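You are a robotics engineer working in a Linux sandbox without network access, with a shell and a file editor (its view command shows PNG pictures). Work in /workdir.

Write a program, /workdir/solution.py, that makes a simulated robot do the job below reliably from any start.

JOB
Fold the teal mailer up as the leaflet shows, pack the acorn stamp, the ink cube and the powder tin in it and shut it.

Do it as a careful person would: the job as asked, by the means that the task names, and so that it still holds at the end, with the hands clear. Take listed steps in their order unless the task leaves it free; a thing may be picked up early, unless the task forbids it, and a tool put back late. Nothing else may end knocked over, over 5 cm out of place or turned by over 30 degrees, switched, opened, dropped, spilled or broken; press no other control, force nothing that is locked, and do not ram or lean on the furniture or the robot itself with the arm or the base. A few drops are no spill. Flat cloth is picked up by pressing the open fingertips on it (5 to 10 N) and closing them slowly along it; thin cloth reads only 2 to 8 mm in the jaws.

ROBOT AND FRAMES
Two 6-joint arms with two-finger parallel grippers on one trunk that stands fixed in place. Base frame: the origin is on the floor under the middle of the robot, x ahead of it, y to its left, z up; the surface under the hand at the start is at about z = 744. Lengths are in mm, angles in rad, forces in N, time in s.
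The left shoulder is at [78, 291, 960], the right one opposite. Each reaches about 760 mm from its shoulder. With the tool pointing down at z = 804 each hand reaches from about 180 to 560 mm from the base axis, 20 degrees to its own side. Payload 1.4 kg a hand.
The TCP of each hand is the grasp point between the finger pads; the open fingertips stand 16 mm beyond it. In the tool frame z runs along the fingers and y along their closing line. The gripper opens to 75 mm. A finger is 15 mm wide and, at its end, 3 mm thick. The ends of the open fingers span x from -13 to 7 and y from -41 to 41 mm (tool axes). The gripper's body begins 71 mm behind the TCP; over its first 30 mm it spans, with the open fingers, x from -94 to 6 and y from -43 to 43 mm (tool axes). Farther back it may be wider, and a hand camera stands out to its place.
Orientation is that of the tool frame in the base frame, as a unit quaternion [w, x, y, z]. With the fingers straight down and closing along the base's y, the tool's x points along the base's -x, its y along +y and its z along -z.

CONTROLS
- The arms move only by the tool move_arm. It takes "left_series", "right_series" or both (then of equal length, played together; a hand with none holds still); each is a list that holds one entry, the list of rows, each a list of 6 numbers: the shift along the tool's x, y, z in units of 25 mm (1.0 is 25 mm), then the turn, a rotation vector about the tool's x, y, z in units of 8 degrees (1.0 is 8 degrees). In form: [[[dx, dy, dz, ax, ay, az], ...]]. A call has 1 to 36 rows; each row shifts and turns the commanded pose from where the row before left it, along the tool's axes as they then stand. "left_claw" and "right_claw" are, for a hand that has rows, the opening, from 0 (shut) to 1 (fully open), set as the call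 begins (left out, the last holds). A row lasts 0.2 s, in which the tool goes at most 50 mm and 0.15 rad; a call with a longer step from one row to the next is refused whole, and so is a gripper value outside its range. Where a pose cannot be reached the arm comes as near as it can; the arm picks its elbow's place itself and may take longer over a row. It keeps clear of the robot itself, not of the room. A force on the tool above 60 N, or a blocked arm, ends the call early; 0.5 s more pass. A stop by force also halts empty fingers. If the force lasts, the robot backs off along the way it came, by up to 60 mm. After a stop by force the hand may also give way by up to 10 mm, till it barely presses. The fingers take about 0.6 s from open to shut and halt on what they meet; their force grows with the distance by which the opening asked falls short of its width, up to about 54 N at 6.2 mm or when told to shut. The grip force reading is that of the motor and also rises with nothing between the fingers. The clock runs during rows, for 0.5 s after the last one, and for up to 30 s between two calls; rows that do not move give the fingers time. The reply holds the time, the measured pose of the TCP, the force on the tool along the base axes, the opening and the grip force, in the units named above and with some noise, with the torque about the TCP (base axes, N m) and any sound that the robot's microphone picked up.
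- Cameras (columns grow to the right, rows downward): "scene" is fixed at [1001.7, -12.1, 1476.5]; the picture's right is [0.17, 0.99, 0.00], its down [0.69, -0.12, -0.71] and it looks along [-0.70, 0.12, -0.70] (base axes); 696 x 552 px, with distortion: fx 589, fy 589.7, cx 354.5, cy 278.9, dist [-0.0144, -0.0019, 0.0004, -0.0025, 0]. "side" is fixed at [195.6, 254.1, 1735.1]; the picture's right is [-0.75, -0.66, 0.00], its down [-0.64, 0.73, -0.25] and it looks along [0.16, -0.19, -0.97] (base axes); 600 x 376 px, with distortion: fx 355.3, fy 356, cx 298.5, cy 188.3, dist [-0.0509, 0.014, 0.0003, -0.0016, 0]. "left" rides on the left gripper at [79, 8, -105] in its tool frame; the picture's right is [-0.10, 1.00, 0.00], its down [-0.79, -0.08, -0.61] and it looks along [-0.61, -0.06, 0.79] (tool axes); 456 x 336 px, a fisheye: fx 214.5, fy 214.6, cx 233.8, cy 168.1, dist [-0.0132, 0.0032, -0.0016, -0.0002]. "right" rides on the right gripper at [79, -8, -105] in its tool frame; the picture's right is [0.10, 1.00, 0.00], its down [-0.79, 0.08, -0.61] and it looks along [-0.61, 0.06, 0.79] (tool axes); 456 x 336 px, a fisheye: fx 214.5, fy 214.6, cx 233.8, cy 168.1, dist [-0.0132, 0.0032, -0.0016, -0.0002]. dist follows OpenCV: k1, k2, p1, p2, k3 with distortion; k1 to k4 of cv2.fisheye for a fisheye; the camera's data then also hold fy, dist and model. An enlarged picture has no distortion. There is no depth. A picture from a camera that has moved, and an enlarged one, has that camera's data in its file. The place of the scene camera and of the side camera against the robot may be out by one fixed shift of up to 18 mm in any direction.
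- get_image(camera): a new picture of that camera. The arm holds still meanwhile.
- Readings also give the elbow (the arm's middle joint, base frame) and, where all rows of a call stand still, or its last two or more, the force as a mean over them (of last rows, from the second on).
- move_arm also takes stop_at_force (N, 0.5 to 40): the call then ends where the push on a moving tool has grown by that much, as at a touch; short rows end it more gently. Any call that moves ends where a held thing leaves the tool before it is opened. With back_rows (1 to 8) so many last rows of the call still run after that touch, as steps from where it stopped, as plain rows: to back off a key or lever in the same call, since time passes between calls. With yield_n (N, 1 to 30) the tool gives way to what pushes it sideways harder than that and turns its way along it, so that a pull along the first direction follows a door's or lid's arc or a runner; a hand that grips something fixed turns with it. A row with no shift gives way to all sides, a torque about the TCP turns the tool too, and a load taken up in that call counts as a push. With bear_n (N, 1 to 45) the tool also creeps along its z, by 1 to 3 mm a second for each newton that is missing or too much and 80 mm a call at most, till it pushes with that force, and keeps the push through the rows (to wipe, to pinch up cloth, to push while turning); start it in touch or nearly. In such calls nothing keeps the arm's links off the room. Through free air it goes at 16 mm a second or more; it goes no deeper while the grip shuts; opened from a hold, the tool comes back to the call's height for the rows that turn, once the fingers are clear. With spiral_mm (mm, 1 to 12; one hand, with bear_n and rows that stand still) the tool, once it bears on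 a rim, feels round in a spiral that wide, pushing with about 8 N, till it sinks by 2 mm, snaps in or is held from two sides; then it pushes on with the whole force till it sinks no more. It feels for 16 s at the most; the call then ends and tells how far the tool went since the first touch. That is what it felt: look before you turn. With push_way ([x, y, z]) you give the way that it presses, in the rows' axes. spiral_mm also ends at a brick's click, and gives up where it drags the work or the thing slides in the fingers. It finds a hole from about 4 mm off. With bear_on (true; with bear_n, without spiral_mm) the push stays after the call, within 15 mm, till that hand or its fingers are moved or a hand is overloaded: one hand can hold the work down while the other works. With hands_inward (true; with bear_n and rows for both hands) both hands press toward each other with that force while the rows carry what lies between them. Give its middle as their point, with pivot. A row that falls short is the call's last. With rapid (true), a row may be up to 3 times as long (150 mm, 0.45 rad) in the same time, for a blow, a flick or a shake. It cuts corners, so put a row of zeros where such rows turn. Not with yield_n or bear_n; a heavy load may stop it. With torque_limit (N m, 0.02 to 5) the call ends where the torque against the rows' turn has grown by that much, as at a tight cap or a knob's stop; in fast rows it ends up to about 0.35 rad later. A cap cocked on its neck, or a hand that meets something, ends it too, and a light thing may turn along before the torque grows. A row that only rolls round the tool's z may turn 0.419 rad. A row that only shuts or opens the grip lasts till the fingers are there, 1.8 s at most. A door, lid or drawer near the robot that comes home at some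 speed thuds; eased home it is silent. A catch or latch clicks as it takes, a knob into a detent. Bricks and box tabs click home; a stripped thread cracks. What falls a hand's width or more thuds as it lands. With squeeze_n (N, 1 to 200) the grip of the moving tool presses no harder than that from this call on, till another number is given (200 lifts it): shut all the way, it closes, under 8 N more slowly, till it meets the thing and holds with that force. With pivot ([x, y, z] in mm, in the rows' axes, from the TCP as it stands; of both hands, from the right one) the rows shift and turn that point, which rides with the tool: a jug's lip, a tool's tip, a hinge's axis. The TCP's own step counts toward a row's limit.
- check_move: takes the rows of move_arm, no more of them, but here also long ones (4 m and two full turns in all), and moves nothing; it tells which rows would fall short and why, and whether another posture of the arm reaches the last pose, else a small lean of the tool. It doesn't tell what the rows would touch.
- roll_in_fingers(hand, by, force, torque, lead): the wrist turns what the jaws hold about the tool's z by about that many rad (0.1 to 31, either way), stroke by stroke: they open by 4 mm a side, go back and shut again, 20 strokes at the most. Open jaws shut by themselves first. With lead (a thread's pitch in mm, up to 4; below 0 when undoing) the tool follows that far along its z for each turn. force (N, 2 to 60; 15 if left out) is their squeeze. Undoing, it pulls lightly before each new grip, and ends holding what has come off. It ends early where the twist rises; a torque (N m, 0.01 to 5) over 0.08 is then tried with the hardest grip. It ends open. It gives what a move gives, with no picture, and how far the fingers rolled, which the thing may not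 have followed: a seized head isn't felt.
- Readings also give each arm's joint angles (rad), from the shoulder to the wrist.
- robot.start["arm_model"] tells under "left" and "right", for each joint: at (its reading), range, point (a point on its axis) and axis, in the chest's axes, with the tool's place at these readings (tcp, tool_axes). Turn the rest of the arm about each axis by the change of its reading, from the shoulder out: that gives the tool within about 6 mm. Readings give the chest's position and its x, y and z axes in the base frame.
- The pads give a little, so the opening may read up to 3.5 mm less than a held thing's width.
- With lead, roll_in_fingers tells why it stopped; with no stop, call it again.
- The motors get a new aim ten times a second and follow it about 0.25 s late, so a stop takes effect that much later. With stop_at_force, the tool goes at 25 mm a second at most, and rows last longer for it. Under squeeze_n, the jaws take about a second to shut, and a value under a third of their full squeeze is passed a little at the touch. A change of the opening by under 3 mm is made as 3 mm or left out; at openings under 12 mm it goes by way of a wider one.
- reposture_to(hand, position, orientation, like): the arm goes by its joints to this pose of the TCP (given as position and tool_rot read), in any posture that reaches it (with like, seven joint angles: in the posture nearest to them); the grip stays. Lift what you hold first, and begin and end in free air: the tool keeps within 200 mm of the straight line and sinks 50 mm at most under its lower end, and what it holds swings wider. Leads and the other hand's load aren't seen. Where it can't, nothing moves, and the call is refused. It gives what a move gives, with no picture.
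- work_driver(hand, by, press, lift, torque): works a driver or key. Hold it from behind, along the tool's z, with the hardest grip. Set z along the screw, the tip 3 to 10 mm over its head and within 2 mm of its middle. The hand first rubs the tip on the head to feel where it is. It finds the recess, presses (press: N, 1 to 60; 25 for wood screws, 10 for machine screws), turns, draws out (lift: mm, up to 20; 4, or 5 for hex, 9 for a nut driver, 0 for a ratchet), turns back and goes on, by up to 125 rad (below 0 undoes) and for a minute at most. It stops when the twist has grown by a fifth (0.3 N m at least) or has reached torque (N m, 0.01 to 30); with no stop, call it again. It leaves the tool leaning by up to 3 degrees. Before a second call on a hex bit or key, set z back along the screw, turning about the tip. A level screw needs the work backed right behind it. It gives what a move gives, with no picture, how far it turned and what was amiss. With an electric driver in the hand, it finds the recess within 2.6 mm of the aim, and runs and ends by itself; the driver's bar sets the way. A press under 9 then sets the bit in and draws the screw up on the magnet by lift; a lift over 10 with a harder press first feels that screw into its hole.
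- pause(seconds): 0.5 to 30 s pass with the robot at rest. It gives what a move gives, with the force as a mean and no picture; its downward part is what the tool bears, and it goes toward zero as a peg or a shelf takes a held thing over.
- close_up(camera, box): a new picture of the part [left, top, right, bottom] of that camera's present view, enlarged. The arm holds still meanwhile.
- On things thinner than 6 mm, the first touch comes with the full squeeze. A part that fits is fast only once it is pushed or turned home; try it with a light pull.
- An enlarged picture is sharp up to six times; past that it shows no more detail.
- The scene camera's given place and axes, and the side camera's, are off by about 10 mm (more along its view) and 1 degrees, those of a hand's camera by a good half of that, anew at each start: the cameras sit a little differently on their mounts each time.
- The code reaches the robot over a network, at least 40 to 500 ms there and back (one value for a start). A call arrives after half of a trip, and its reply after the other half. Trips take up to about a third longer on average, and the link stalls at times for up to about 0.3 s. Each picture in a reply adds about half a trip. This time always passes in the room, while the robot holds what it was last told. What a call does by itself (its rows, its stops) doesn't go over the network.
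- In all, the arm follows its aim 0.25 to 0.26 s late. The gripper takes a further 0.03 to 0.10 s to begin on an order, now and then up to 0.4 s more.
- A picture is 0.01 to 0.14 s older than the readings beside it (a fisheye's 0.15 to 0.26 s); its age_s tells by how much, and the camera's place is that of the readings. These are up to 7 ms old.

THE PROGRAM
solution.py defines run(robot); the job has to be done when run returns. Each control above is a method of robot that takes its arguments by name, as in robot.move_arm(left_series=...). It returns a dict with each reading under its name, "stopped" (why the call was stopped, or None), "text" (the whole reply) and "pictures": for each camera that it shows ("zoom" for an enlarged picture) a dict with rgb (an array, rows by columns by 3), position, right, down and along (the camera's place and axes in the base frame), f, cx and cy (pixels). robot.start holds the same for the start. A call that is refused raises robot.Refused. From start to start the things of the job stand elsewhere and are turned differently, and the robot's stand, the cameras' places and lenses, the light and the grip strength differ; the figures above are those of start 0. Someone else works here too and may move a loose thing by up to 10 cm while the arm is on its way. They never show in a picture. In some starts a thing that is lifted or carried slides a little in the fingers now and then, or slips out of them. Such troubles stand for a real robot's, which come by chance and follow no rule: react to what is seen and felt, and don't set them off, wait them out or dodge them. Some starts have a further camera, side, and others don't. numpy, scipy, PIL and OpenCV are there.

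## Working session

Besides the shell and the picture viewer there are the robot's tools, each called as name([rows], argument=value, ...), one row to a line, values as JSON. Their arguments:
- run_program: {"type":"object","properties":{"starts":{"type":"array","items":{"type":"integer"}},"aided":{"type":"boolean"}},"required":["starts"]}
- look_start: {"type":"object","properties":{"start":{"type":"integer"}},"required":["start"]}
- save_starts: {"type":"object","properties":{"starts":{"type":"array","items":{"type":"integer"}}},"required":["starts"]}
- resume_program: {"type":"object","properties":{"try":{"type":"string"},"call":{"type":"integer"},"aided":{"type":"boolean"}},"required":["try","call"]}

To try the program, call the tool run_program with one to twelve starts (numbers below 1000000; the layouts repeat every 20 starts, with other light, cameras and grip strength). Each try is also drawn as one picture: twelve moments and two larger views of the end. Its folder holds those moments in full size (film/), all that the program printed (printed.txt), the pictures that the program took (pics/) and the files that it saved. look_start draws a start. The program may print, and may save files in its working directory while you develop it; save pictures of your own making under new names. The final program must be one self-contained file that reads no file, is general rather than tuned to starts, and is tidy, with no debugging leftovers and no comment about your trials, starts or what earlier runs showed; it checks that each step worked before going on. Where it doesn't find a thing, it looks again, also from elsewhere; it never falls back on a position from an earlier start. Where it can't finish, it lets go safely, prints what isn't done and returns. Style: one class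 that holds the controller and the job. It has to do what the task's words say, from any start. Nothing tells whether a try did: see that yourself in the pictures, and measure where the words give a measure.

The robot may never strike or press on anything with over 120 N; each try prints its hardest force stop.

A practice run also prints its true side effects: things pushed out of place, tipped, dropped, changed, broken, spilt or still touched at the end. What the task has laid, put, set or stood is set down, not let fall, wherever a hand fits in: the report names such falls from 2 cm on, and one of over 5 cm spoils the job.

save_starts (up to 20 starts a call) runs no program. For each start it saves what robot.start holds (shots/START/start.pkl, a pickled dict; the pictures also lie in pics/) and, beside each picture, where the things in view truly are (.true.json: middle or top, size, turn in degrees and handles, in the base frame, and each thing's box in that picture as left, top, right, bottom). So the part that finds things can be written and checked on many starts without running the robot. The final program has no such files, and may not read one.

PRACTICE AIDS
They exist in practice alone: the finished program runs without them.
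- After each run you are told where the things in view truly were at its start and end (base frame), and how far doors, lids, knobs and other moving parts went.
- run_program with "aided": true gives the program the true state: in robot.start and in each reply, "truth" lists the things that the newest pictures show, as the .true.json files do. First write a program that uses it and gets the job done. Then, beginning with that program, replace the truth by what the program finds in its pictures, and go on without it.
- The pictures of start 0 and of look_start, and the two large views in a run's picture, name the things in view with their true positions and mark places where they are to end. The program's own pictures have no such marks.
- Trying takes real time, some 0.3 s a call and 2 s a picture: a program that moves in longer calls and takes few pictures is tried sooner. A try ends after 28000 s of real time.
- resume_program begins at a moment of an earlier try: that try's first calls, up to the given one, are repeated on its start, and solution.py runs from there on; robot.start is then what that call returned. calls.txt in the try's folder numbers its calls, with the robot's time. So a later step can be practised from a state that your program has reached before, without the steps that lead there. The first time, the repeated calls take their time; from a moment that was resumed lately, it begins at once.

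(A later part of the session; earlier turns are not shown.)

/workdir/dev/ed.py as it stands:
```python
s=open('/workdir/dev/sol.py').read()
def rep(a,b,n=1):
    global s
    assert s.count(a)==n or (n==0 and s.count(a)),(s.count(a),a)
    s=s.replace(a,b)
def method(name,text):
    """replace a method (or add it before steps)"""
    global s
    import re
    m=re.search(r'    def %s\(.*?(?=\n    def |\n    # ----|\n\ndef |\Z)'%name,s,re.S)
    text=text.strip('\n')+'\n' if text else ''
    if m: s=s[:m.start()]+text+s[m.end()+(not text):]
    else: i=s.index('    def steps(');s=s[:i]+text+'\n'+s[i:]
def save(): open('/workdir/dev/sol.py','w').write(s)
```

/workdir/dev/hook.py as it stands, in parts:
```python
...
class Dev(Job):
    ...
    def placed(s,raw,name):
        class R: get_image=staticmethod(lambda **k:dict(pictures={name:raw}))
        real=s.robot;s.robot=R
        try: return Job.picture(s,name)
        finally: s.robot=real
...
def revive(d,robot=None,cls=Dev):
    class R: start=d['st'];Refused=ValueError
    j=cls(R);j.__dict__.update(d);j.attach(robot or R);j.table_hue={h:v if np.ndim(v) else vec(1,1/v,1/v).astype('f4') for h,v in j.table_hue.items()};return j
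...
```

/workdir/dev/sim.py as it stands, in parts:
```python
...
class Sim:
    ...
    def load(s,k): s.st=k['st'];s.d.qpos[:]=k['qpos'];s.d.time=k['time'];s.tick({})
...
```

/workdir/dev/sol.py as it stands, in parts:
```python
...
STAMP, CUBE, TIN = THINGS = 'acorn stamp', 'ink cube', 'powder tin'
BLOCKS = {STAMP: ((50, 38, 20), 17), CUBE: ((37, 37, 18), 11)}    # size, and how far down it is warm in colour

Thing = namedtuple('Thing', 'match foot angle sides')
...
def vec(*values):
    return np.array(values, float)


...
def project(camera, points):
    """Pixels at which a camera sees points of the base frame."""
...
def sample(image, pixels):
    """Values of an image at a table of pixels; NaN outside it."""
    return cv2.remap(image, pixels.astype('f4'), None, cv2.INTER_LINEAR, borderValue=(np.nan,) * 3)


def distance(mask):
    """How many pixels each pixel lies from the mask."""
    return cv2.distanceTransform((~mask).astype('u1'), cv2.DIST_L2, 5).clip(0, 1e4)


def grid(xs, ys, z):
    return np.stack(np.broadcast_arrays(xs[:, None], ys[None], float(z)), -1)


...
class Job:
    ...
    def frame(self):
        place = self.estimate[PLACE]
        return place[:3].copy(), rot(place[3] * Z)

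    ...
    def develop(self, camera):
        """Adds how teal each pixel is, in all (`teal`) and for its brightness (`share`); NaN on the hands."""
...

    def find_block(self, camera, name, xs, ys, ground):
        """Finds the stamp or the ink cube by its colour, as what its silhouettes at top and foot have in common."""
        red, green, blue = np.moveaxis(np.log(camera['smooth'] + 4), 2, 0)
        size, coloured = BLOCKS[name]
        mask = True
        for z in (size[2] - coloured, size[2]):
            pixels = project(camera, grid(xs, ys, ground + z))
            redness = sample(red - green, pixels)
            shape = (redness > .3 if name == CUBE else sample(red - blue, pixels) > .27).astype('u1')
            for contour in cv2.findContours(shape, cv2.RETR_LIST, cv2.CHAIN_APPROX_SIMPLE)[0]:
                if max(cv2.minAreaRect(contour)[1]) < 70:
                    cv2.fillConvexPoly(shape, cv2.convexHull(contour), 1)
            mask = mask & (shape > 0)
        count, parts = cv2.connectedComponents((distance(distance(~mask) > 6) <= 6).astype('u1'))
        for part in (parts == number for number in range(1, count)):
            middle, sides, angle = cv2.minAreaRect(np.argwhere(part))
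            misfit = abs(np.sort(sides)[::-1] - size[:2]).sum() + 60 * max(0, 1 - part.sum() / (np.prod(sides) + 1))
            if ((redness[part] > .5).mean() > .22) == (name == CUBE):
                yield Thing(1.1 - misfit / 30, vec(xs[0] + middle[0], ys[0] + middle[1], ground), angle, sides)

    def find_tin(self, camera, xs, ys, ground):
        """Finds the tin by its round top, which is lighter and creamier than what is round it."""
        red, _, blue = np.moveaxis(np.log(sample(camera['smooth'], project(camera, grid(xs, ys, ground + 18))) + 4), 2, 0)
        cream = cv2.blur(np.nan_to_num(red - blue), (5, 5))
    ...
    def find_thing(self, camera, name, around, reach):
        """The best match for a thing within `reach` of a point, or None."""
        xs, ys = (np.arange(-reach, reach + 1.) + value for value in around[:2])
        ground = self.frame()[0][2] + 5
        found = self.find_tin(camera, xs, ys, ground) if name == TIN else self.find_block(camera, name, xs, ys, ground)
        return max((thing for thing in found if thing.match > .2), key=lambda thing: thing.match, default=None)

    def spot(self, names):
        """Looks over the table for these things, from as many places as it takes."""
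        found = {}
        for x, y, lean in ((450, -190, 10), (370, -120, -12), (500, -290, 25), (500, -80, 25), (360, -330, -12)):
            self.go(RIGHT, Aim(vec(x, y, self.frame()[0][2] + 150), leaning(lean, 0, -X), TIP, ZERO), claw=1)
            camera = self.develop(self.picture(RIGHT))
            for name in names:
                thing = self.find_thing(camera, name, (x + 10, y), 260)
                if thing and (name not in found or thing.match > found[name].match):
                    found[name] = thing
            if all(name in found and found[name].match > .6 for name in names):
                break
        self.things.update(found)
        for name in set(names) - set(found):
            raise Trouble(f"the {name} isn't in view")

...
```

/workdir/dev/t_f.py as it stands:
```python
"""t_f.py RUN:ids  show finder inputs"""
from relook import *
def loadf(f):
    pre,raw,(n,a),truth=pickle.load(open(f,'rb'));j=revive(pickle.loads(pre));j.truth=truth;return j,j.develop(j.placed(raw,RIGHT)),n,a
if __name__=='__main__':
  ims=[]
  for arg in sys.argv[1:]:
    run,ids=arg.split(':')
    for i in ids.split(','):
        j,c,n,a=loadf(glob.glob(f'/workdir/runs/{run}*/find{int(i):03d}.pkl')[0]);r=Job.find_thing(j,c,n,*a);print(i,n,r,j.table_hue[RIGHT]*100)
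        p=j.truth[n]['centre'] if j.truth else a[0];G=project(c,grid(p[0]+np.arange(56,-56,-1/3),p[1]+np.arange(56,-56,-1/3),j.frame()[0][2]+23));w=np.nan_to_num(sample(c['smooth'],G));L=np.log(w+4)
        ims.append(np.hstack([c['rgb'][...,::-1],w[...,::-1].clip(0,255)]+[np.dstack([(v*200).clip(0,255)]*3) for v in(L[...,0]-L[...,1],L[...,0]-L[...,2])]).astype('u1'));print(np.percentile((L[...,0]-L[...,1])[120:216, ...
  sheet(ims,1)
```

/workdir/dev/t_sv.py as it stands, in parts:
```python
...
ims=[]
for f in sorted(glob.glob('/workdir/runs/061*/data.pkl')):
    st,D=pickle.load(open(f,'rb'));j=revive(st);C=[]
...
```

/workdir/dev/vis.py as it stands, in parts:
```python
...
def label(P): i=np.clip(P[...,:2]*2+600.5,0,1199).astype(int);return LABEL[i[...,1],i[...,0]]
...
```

View /workdir/v/a.png

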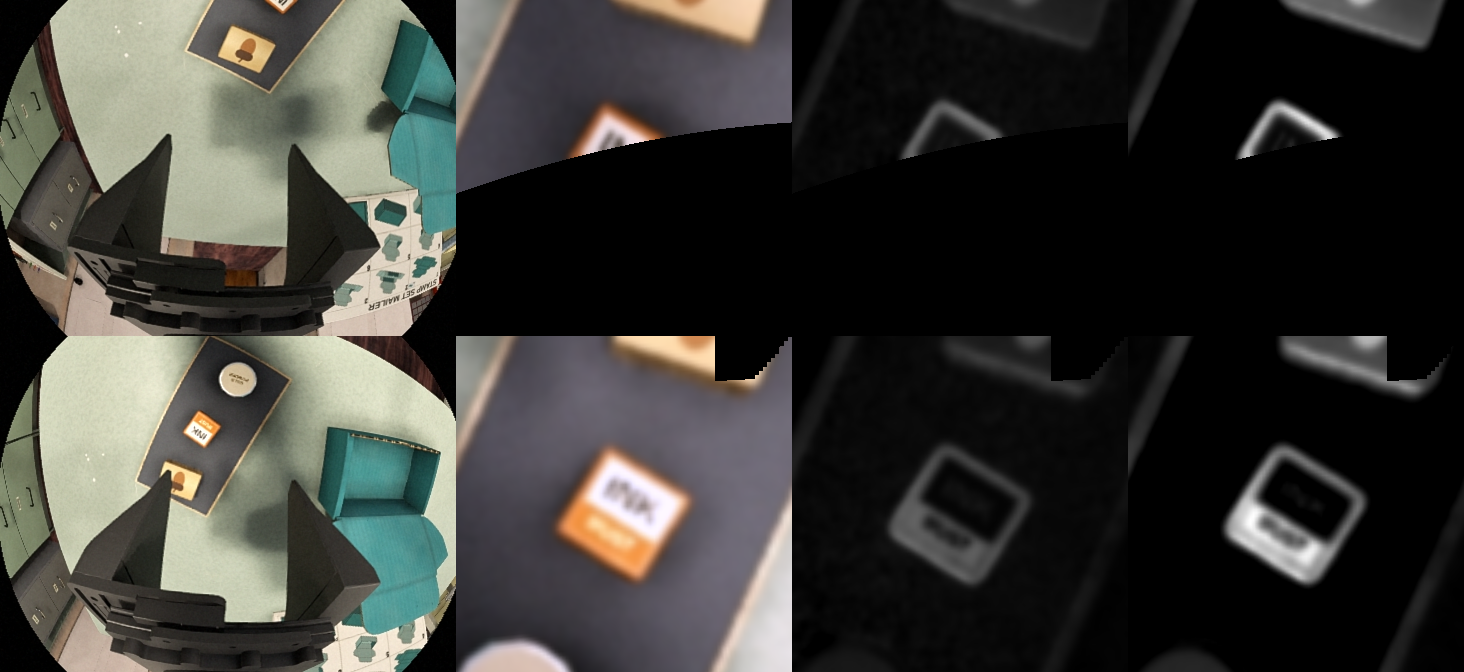

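save_starts(starts=[200,201,202,203,204,205,206,207,208,209,210,211,212,213,214,215,216,217,218,219])

```text
shots/200: start.pkl, pics/000_scene.true.json, pics/000_right.true.json, pics/000_left.true.json, pics/000_side.true.json
shots/201: start.pkl, pics/000_scene.true.json, pics/000_right.true.json, pics/000_left.true.json, pics/000_side.true.json
shots/202: start.pkl, pics/000_scene.true.json, pics/000_right.true.json, pics/000_left.true.json, pics/000_side.true.json
shots/203: start.pkl, pics/000_scene.true.json, pics/000_right.true.json, pics/000_left.true.json, pics/000_side.true.json
shots/204: start.pkl, pics/000_scene.true.json, pics/000_right.true.json, pics/000_left.true.json, pics/000_side.true.json
shots/205: start.pkl, pics/000_scene.true.json, pics/000_right.true.json, pics/000_left.true.json, pics/000_side.true.json
shots/206: start.pkl, pics/000_scene.true.json, pics/000_right.true.json, pics/000_left.true.json, pics/000_side.true.json
shots/207: start.pkl, pics/000_scene.true.json, pics/000_right.true.json, pics/000_left.true.json, pics/000_side.true.json
shots/208: start.pkl, pics/000_scene.true.json, pics/000_right.true.json, pics/000_left.true.json, pics/000_side.true.json
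shots/209: start.pkl, pics/000_scene.true.json, pics/000_right.true.json, pics/000_left.true.json, pics/000_side.true.json
shots/210: start.pkl, pics/000_scene.true.json, pics/000_right.true.json, pics/000_left.true.json, pics/000_side.true.json
shots/211: start.pkl, pics/000_scene.true.json, pics/000_right.true.json, pics/000_left.true.json, pics/000_side.true.json
shots/212: start.pkl, pics/000_scene.true.json, pics/000_right.true.json, pics/000_left.true.json, pics/000_side.true.json
shots/213: start.pkl, pics/000_scene.true.json, pics/000_right.true.json, pics/000_left.true.json, pics/000_side.true.json
shots/214: start.pkl, pics/000_scene.true.json, pics/000_right.true.json, pics/000_left.true.json, pics/000_side.true.json
shots/215: start.pkl, pics/000_scene.true.json, pics/000_right.true.json, pics/000_left.true.json, pics/000_side.true.json
shots/216: start.pkl, pics/000_scene.true.json, pics/000_right.true.json, pics/000_left.true.json, pics/000_side.true.json
shots/217: start.pkl, pics/000_scene.true.json, pics/000_right.true.json, pics/000_left.true.json, pics/000_side.true.json
shots/218: start.pkl, pics/000_scene.true.json, pics/000_right.true.json, pics/000_left.true.json, pics/000_side.true.json
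shots/219: start.pkl, pics/000_scene.true.json, pics/000_right.true.json, pics/000_left.true.json, pics/000_side.true.json
```

```bash
cd /workdir/dev; python - <<'E'
import json,glob,numpy as np
S={}
for s in list(range(20))+list(range(200,220)):
    al={}
    for f in glob.glob(f'/workdir/shots/{s}/pics/*.true.json'):
        for x in json.load(open(f))['things']: al[x['name']]=x
    for n in('acorn stamp','ink cube','powder tin','teal mailer','stamp set parts board'):
        if n in al: S.setdefault(n,[]).append([*al[n]['size'],al[n].get('tilt',0),al[n]['centre'][2]-al['teal mailer']['centre'][2]])
    if s in(4,204): print(al['teal mailer']['centre'],al['ink cube'])
for n,v in S.items(): print(n,len(v),np.min(v,0),np.max(v,0))
print(sum(len(glob.glob(f'/workdir/shots/{s}/pics/*side.png')) for s in range(200,220)))
E
```

```text
[251.0, 174.0, 749.0] {'name': 'ink cube', 'centre': [449.0, -119.0, 764.0], 'size': [33.0, 33.0, 17.0], 'yaw': -157.0, 'tilt': 0, 'foot_top_z': [756.0, 773.0], 'box': [107, 150, 127, 169]}
[251.0, 174.0, 749.0] {'name': 'ink cube', 'centre': [449.0, -119.0, 764.0], 'size': [33.0, 33.0, 17.0], 'yaw': -157.0, 'tilt': 0, 'foot_top_z': [756.0, 773.0], 'box': [100, 159, 119, 179]}
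acorn stamp 40 [50. 38. 20.  0. 16.] [50. 38. 20.  0. 17.]
ink cube 40 [32. 32. 17.  0. 14.] [37. 37. 19.  0. 16.]
powder tin 40 [41. 41. 17.  0. 14.] [46. 46. 19.  0. 17.]
teal mailer 40 [191. 108.   3.   0.   0.] [191. 108.   3.   0.   0.]
stamp set parts board 13 [111. 215.   8.   0.   2.] [126. 246.   9.   0.   3.]
20
```

```bash
cd /workdir/dev; python - <<'E'
from ed import *
method('find_block','''
    def find_block(self, camera, name, xs, ys, ground):
        """Finds the stamp or the ink cube as what its warm silhouettes at top and foot have in common.

        The cube is the one with the white label.
        """
        red, _, blue = np.moveaxis(np.log(camera['smooth'] + 4), 2, 0)
        size, coloured = BLOCKS[name]
        warmths = [sample(red - blue, project(camera, grid(xs, ys, ground + size[2] - down))) for down in (0, coloured)]
        for level in (.18, .27, .4, .55):
            shapes = [(warmth > level).astype('u1') for warmth in warmths]
            for shape in shapes:
                for contour in cv2.findContours(shape, cv2.RETR_LIST, cv2.CHAIN_APPROX_SIMPLE)[0]:
                    if max(cv2.minAreaRect(contour)[1]) < 70:
                        cv2.fillConvexPoly(shape, cv2.convexHull(contour), 1)
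            count, parts = cv2.connectedComponents((distance(distance(~np.all(shapes, 0)) > 6) <= 6).astype('u1'))
            for part in (parts == number for number in range(1, count)):
                middle, sides, angle = cv2.minAreaRect(np.argwhere(part))
                misfit = abs(np.sort(sides)[::-1] - size[:2]).sum() + 60 * max(0, 1 - part.sum() / (np.prod(sides) + 1))
                palest, warmest = np.nanpercentile(warmths[0][part], (15, 85))
                if (palest < min(.25, warmest / 4)) == (name == CUBE) and warmest > .45:
                    yield Thing(1.1 - misfit / 30, vec(xs[0] + middle[0], ys[0] + middle[1], ground), angle, sides)
''')
rep("CUBE: ((37, 37, 18), 11)","CUBE: ((36, 36, 18), 11)")
rep("((450, -190, 10), (370, -120, -12), (500, -290, 25), (500, -80, 25), (360, -330, -12))","((430, -200, -5), (500, -250, 22), (340, -130, -15), (500, -80, 25), (360, -330, -12))")
save()
E
cat > t_it.py <<'E'
from t_f import *
def rep(j,c,n,*a):
    t=j.truth[n];r=Job.find_thing(j,c,n,*a);off=j.frame()[0]-j.truth['']['centre']
    return ' | '+(f'{r.match:.1f} {I((r.foot-t["centre"]-off)[:2])}'+('' if n==TIN else f' s{I(r.sides)} a{(r.angle-t["yaw"]+45)%90-45:.0f}') if r else '-')
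if 'a' in sys.argv:
  for f in sorted(glob.glob('/workdir/runs/061*/data.pkl')):
    st,D=pickle.load(open(f,'rb'));j=revive(st);j.table_hue={};k,raw,a=load(f[:-8]+'look007.pkl');j.readings=k.readings;j.develop(j.placed(raw,a[0]))
    for tag,c,j.readings in D[3:]:
        c=j.develop(c);print(f[23:25],tag[:3]+''.join(rep(j,c,n,*((vec(470,-200,0),280) if tag=='survey' else (j.truth[n]['centre'],150))) for n in THINGS))
  for i in range(37,52,3):
    j,c,n,a=loadf(f'/workdir/runs/062_start42/find{i:03d}.pkl');print(i,''.join(rep(j,c,n,*a) for n in THINGS))
E
python t_it.py a
```

```text
23 sur | 0.6 -2 -16 s46 30 a2 | 0.7 -5 -8 s34 41 a7 | 0.5 -6 -6
23 aco | 0.8 2 -4 s41 52 a-0 | 0.8 4 -4 s38 40 a1 | 0.3 4 -4
23 ink | 0.8 2 -2 s42 53 a0 | 0.8 5 -3 s39 39 a-1 | 0.4 5 -4
23 pow | - | 0.8 5 -3 s38 39 a-0 | 0.4 6 -3
24 sur | 0.4 -8 -12 s48 44 a-3 | 1.0 -7 -9 s36 37 a-2 | 1.0 -5 -9
24 aco | 0.8 -1 -7 s49 40 a-0 | 1.0 -3 -5 s35 36 a0 | 0.7 -2 -4
24 ink | 0.8 0 -9 s48 41 a2 | 0.9 -1 -7 s36 38 a-1 | 1.2 0 -5
24 pow | 0.9 -2 -8 s50 39 a-3 | 1.0 -3 -6 s36 37 a-1 | 1.5 -1 -5
25 sur | - | 0.9 1 -3 s38 37 a-0 | 0.9 0 -3
25 aco | 0.9 9 -4 s49 40 a1 | 1.0 8 -3 s36 36 a-0 | 0.5 6 -3
25 ink | 0.9 7 -5 s47 37 a1 | 1.0 8 -4 s37 36 a-0 | 1.2 6 -3
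25 pow | 0.9 7 -3 s36 48 a-5 | 0.9 7 -3 s37 36 a-0 | 1.4 5 -1
27 sur | 0.9 -7 -11 s52 38 a1 | 0.9 -6 -9 s38 39 a-0 | 1.0 -6 -11
27 aco | 0.9 1 -6 s49 41 a-2 | 1.0 2 -7 s36 37 a0 | 0.9 1 -11
27 ink | 0.9 1 -6 s48 39 a-0 | 0.9 2 -3 s36 39 a0 | 1.6 1 -5
27 pow | - | 0.9 3 0 s37 38 a-0 | 1.8 2 0
29 sur | 0.3 -331 -309 s50 24 a35 | - | 0.7 0 -2
29 aco | 0.9 7 0 s49 37 a1 | 0.9 7 0 s37 37 a1 | -
29 ink | 1.0 11 0 s50 40 a2 | 0.8 9 1 s37 39 a-1 | 0.8 6 -2
29 pow | 0.9 8 -1 s48 38 a2 | 0.6 9 0 s40 41 a-1 | 1.4 6 -1
31 sur | 0.7 -10 2 s41 39 a-3 | 0.6 -5 -5 s38 41 a1 | 1.4 -5 -5
31 aco | 0.9 0 -2 s37 52 a0 | 1.0 0 -3 s36 36 a1 | -
31 ink | 0.9 -1 -5 s37 51 a0 | 0.9 0 -4 s36 39 a-0 | 1.3 0 -4
31 pow | - | 0.8 0 -7 s37 38 a1 | 1.5 1 -6
37 sur | 0.8 -4 -4 s48 36 a1 | 0.9 -4 -4 s38 39 a-0 | 1.3 -5 -3
37 aco | 1.0 1 -8 s51 38 a-1 | 0.9 0 -6 s38 39 a-0 | -
37 ink | 0.8 3 -5 s51 40 a1 | 0.8 1 -4 s37 40 a-0 | 1.2 -1 -4
37 pow | 0.6 2 -9 s41 40 a0 | 0.6 3 -4 s40 40 a-0 | 1.5 0 -2
37  | 1.0 1 2 s50 39 a-0 | - | -
40  | 0.6 -1 3 s49 39 a-0 | 1.0 -3 0 s37 36 a-0 | 1.8 -4 0
43  | 0.2 4 6 s43 37 a1 | - | -
46  | - | - | -
49  | 0.8 -3 2 s51 39 a-0 | 1.0 -4 2 s36 36 a-2 | 0.9 -4 2
```

```bash
cd /workdir && ls dev && wc -l dev/sol.py && cat solution.py dev/exp.py dev/hook.py
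```

```text
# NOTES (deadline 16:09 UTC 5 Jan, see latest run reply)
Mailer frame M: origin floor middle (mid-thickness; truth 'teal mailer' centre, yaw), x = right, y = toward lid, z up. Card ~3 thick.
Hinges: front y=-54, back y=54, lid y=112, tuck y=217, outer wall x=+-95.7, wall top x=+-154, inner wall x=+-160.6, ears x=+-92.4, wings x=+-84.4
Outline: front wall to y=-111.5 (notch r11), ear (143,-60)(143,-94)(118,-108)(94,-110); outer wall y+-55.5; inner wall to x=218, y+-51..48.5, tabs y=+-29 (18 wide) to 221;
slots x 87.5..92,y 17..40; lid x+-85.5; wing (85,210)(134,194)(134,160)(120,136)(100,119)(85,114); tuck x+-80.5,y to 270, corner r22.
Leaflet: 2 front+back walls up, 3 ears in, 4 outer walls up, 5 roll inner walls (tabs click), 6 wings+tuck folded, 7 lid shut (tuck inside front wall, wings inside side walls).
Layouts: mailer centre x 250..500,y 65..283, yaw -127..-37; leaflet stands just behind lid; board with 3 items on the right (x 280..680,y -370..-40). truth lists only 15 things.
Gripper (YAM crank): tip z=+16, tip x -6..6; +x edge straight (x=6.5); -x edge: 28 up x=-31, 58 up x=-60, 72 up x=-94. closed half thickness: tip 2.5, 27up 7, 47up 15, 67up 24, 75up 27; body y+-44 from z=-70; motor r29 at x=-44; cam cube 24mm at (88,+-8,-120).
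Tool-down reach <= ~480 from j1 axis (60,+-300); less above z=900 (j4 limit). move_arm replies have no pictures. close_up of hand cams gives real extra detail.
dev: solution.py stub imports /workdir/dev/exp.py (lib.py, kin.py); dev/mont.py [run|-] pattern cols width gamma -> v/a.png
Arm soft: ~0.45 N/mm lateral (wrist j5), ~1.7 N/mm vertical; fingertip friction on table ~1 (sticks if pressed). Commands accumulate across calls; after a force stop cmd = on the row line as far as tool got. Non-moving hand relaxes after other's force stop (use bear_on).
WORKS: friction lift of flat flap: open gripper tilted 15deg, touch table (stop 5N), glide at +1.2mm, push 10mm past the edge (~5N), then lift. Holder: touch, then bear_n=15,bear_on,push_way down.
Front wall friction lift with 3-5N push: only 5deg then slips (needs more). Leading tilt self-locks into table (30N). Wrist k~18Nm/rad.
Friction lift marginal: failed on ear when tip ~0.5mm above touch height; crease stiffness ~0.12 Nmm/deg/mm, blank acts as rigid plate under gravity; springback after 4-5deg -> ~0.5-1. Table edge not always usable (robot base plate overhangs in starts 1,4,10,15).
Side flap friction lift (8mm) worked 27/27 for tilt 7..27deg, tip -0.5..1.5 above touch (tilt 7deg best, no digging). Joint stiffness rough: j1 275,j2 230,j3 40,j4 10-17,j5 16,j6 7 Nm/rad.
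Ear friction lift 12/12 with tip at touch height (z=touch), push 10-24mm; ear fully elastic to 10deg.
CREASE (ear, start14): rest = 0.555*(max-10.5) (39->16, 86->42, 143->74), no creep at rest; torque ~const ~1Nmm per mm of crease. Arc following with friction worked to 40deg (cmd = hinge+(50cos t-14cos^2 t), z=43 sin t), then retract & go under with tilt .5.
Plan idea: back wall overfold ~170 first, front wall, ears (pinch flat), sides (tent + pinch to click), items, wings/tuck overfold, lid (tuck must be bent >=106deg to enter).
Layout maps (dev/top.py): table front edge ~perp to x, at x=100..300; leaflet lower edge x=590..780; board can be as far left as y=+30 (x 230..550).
Front wall friction lift WORKS with 11-15N push in line with holder (40N), using compliance feed-forward c.loaded(); 7N fails. Self-collision check acts on COMMANDED pose (~10-15mm margin), reported only in text ("out of reach ... would meet the other arm"), 'stopped' stays None.
__pycache__
a_cal.py
a_cal2.py
col.py
dry.py
e1.py
ed.py
exp.py
feas.py
fit2.py
fitcol.py
hook.py
job.py
job_E.py
job_old1.py
job_old2.py
job_old3.py
kin.py
l
lib.py
mont.py
o
reach.py
rect.py
relook.py
rg.py
s
showlog.py
sim.py
sol.py
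sol_60.py
sol_65.py
stiff.py
t_cal.py
t_f.py
t_it.py
t_it2.py
t_k.py
t_k2.py
t_needle.py
t_off.py
t_reach.py
t_sv.py
top.py
vis.py
1344 dev/sol.py
import sys,io,contextlib,traceback
sys.path.insert(0,'/workdir/dev')
def run(robot):
    import exp
    o=io.StringIO()
    with contextlib.redirect_stdout(o):
        try: exp.run(robot)
        except Exception: print(traceback.format_exc())
    open('out.txt','w').write(o.getvalue())
    print(*o.getvalue().split('\n')[-3:],sep='\n')
from hook import *
def run(robot): play(start(robot))
"""development wrapper round sol.Job: logging, checkpoints, truth"""
import sys,os,glob,pickle,time
import sol
from sol import *
np.set_printoptions(precision=1,suppress=True,linewidth=200)
TN={'front':'front wall','back':'back wall','lid':'lid','tuck':'tuck flap'}
for h in HANDS: TN.update({h+' wing':h+' lid wing',h+' front ear':h+' front ear',h+' back ear':h+' back ear',h+' outer':h+' outer wall',h+' top':h+' wall top',h+' inner':h+' inner wall'})
short=lambda n:''.join(w[0] for w in n.split())
I=lambda v:' '.join(str(int(round(x))) for x in v)
class Proxy:
    def __init__(s,r,job): s.r=r;s.job=job;s.start=r.start;s.Refused=r.Refused
    def __getattr__(s,n):
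        def f(**k):
            r=getattr(s.r,n)(**k);s.job.n+=1;s.job.note(r);return r
        return f
LOW={'move','go','to','shift','grip','sweep','hold','unhold','hold_floor','look','inspect','where','park','f','<lambda>'}
class Dev(Job):
    cheat=False;quiet=False
    def __init__(s,robot):
        s.n=0;s.truth={};s.old={};s.done=[];s.nl=0;super().__init__(robot);s.attach(robot);s.z0=s.truth['']['centre'][2] if s.truth else 0
    def attach(s,r): s.sim=r if type(r).__name__=='Sim' else None;s.robot=Proxy(r,s);s.note(r.start)
    def state(s): return {k:v for k,v in s.__dict__.items() if k not in('robot','sim','labels','cam','debug')}
    def note(s,r):
        for t in r.get('truth') or []: s.truth[t['name'].replace('teal mailer','').strip()]=t
    def where(s):
        f=sys._getframe(1)
        while f.f_code.co_name in LOW: f=f.f_back
        return f.f_lineno
    def ang(s,full=False):
        if not s.truth: return ''
        d={short(k):round(t['now']) for k,t in s.truth.items() if 'now' in t}
        t=s.truth[''];d.update(zip(['X','Y','Z','yaw','tilt'],map(round,list(t['centre'])+[t['yaw'],t['tilt']])))
        Q=rot(np.radians(t['yaw'])*Z)
        for n in THINGS:
            if n in s.truth and np.linalg.norm(p:=np.subtract(s.truth[n]['centre'],t['centre'])@Q)<110: d.update(zip([n[0].upper()+c for c in 'xyzt'],map(round,[*p,s.truth[n].get('tilt',0)])))
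        old={} if full else s.old;ch={k:v for k,v in d.items() if abs(v-old.get(k,0))>1};s.old={**old,**ch}
        return ' '.join(f'{k}={v}' for k,v in ch.items())+(' {'+s.sim.flush()+'}' if s.sim else '').replace(' {}','')
    def send(s,poses,options):
        r=super().send(poses,options)
        if r: print('  STOP',s.n,r[:220])
        for l in s.readings['text'].split('\n'):
            if l.startswith('heard'): print('  ',l)
        return r
    def solve(s,h,aim,m=0):
        p=super().solve(h,aim,m);q=s.posture[h];t,R=s.corrected(h,*s.chain(h,q))
        s.give=np.maximum(s.give,[np.linalg.norm(t+R@aim.tip-aim.point),np.degrees(np.linalg.norm(rotvec(R@aim.axes.T)))]);return p
    give=np.zeros(2)
    def move(s,aims,*a,**k):
        s.give=np.zeros(2)
        try: super().move(aims,*a,**k)
        finally:
            o,Q=s.frame();an=s.ang();t=''
            for h in aims:
                e=s.tip(h)-(s.aims[h].point-o)@Q
                if an or not s.sim or abs(e).max()>5: t+=f' {h[0].upper()} {I(s.tip(h))} e {I(e)} F {I(s.readings[h+"_force"]@Q)} g{s.gap(h):.0f}'
            if s.give[0]>2 or s.give[1]>5: t+=' GIVE '+I(s.give)
            if t and not s.quiet: print(f' {s.where()}'+('' if s.sim else f'#{s.n}')+t,'|',an)
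    def true_place(s):
        t=s.truth[''];a=np.radians(t['yaw']);a+=round((s.estimate[PLACE][3]-a)/np.pi)*np.pi
        return np.r_[t['centre'][:2],s.z0,a]
    def true_folds(s): return np.array([s.truth['']['tilt']*(s.fold('floor')>0)]+[s.truth.get(TN[n],{}).get('now',0)*(n!='back' or s.fold('floor')==0) for n in list(PANELS)[1:]])
    def develop(s,c): return c and super().develop(c)
    def fit(s,*a): r=super().fit(*a);s.shares.append(r[4]);return r
    def look(s,name,*a,**k):
        if s.sim:
            if not s.fold('floor'): s.estimate[PLACE]=s.true_place()
            s.folds=s.true_folds();return True
        s.shares=[];pre=pickle.dumps(s.state());p0=s.estimate[PLACE].copy();t0=s.tip(name) if name in HANDS else ZERO
        ok=super().look(name,*a,**k);s.nl+=1
        pickle.dump((pre,s.raw,(name,None,a,k),s.truth),open(f'look{s.nl:03d}.pkl','wb'))
        cv2.imwrite(f's{s.nl:03d}_{s.where()}.png',s.overlay(s.raw,name))
        tf=s.true_folds() if s.truth else s.folds
        if not s.quiet: print(f' {s.where()} look{s.nl} {name[0].upper()}','/'.join('%.2f'%x for x in s.shares),'' if ok else 'BAD','d',I((s.estimate[PLACE]-p0)*[1,1,1,57]),'tip',I(s.tip(name)-t0) if name in HANDS else '',*[f'{short(n)}={s.fold(n):.0f}({tf[NUMBER[n]]:.0f})' for n in PANELS if abs(s.fold(n)-tf[NUMBER[n]])>3.5 or not s.truth and s.play[NUMBER[n]]])
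        return ok
    def picture(s,name,box=None):
        if s.sim: return
        class R:
            def get_image(_,**k): r=real.get_image(**k);s.raw=r['pictures'][name];return r
            def close_up(_,**k): r=real.close_up(**k);s.raw=r['pictures']['zoom'];return r
        real=s.robot;s.robot=R()
        try: return super().picture(name,box)
        finally: s.robot=real
    def placed(s,raw,name):
        class R: get_image=staticmethod(lambda **k:dict(pictures={name:raw}))
        real=s.robot;s.robot=R
        try: return Job.picture(s,name)
        finally: s.robot=real
    def overlay(s,raw,name):
        c=s.placed(raw,name);_,_,P,_,outer=s.edges(c,s.folds);im=cv2.resize(raw['rgb'][...,::-1],None,fx=2,fy=2,interpolation=cv2.INTER_CUBIC)
        for p,o in zip(project(c,P),outer): cv2.circle(im,tuple(np.clip(p*2+1,-9,9999).astype(int).tolist()),1,(0,0,255) if o else (0,255,255),-1)
        return im
    def state(s): return {k:v for k,v in s.__dict__.items() if k not in('robot','sim','labels','cam','debug','raw')}
    def calibrate(s,h):
        if not s.sim: super().calibrate(h)
    def find_mailer(s):
        if s.sim: s.park(*HANDS);s.look(LEFT)
        else: super().find_mailer()
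    def survey(s):
        if not s.sim: return super().survey()
        s.room=np.full([len(c) for c in CHART],99.)
    def lay_out(s):
        if s.sim and os.environ.get('STAY'): return s.survey()
        super().lay_out()
    def best_place(s,*a):
        r=super().best_place(*a)
        if s.sim and os.environ.get('STAY')=='2': r=s.place()
        print('   place',I(s.place()),'->',I(r),'room',s.clearance(r[None],a[0]));return r
    def find_thing(s,c,n,*a):
        t=s.truth.get(n)
        if s.sim: return Thing(1,vec(*t['centre'][:2],s.z0+5),None if n==TIN else t['yaw'],t['size'][:2])
        r=super().find_thing(c,n,*a);s.nl+=1;pickle.dump((pickle.dumps(s.state()),s.raw,(n,a),s.truth),open(f'find{s.nl:03d}.pkl','wb'))
        print('   find',s.nl,n,r and f'{r.match:.2f} {I(r.foot[:2])} {I(r.sides)} a{r.angle and round(r.angle)}',t and I(t['centre'][:2]));return r
    def shot(s,views=((-60,25),),r=200,cam=None):
        if s.sim: return s.sim.shot('',views)
        cam=cam or ('side' if 'side' in s.cams else 'scene');c=s.cams[cam];P=s.frame()[0]+40*Z;u,v=project(c,P);r=r*c['f']/np.linalg.norm(P-c['position']);H,W=c['shape'];a=r*W/H
        s.nl+=1;cv2.imwrite(f'c{s.nl:03d}.png',s.robot.close_up(camera=cam,box=[int(max(0,u-a)),int(max(0,v-r)),int(min(W,u+a)),int(min(H,v+r))])['pictures']['zoom']['rgb'][...,::-1])
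def start(robot,cls=Dev):
    if not robot.start.get('clock'):
        j=cls(robot);j.cams={n:dict(c,rgb=0,shape=c['rgb'].shape[:2]) for n,c in robot.start['pictures'].items()};j.st={k:v for k,v in robot.start.items() if k!='pictures'};return j
    best=[]
    for f in sorted(glob.glob('/workdir/runs/*/ck_*.pkl'))[::-1]:
        if abs(float(f.split('_')[-1][:-4])-robot.start['clock'])>3: continue
        d=pickle.load(open(f,'rb'));e=max(np.abs(np.subtract(d['readings'][h+'_position'],robot.start[h+'_position'])).max() for h in HANDS);best.append((round(e/.5),len(best),f,d))
    if best and min(best)[0]<8:
        print('resume',min(best)[:3]);j=revive(min(best)[3],robot,cls);j.readings=robot.start;return j
    raise RuntimeError('no checkpoint %s %s'%(robot.start['clock'],[b[:3] for b in best]))
def revive(d,robot=None,cls=Dev):
    class R: start=d['st'];Refused=ValueError
    j=cls(R);j.__dict__.update(d);j.attach(robot or R);j.table_hue={h:v if np.ndim(v) else vec(1,1/v,1/v).astype('f4') for h,v in j.table_hue.items()};return j
def play(j,last=None,save=None):
    for i,(name,step) in enumerate(j.steps()):
        if j.done and i<=[n for n,_ in j.steps()].index(j.done[-1]): continue
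        print(f'== {i} {name}, from call {j.n}')
        try: j.attempt(step) if hasattr(j,'attempt') else step()
        except Trouble as e:
            j.shot([(-60,25),(-150,25)],260);print('FAILED',i,name,e);return False
        j.done.append(name);j.readings=j.robot.pause(seconds=.5);print('  ',j.ang(True))
        if save: save(i)
        else: pickle.dump(j.state(),open(f'ck_{j.n}_{j.readings["clock"]}.pkl','wb'))
        if i==last: break
    print('OK to',i,'call',j.n,'clock',j.readings['clock']);return True
```

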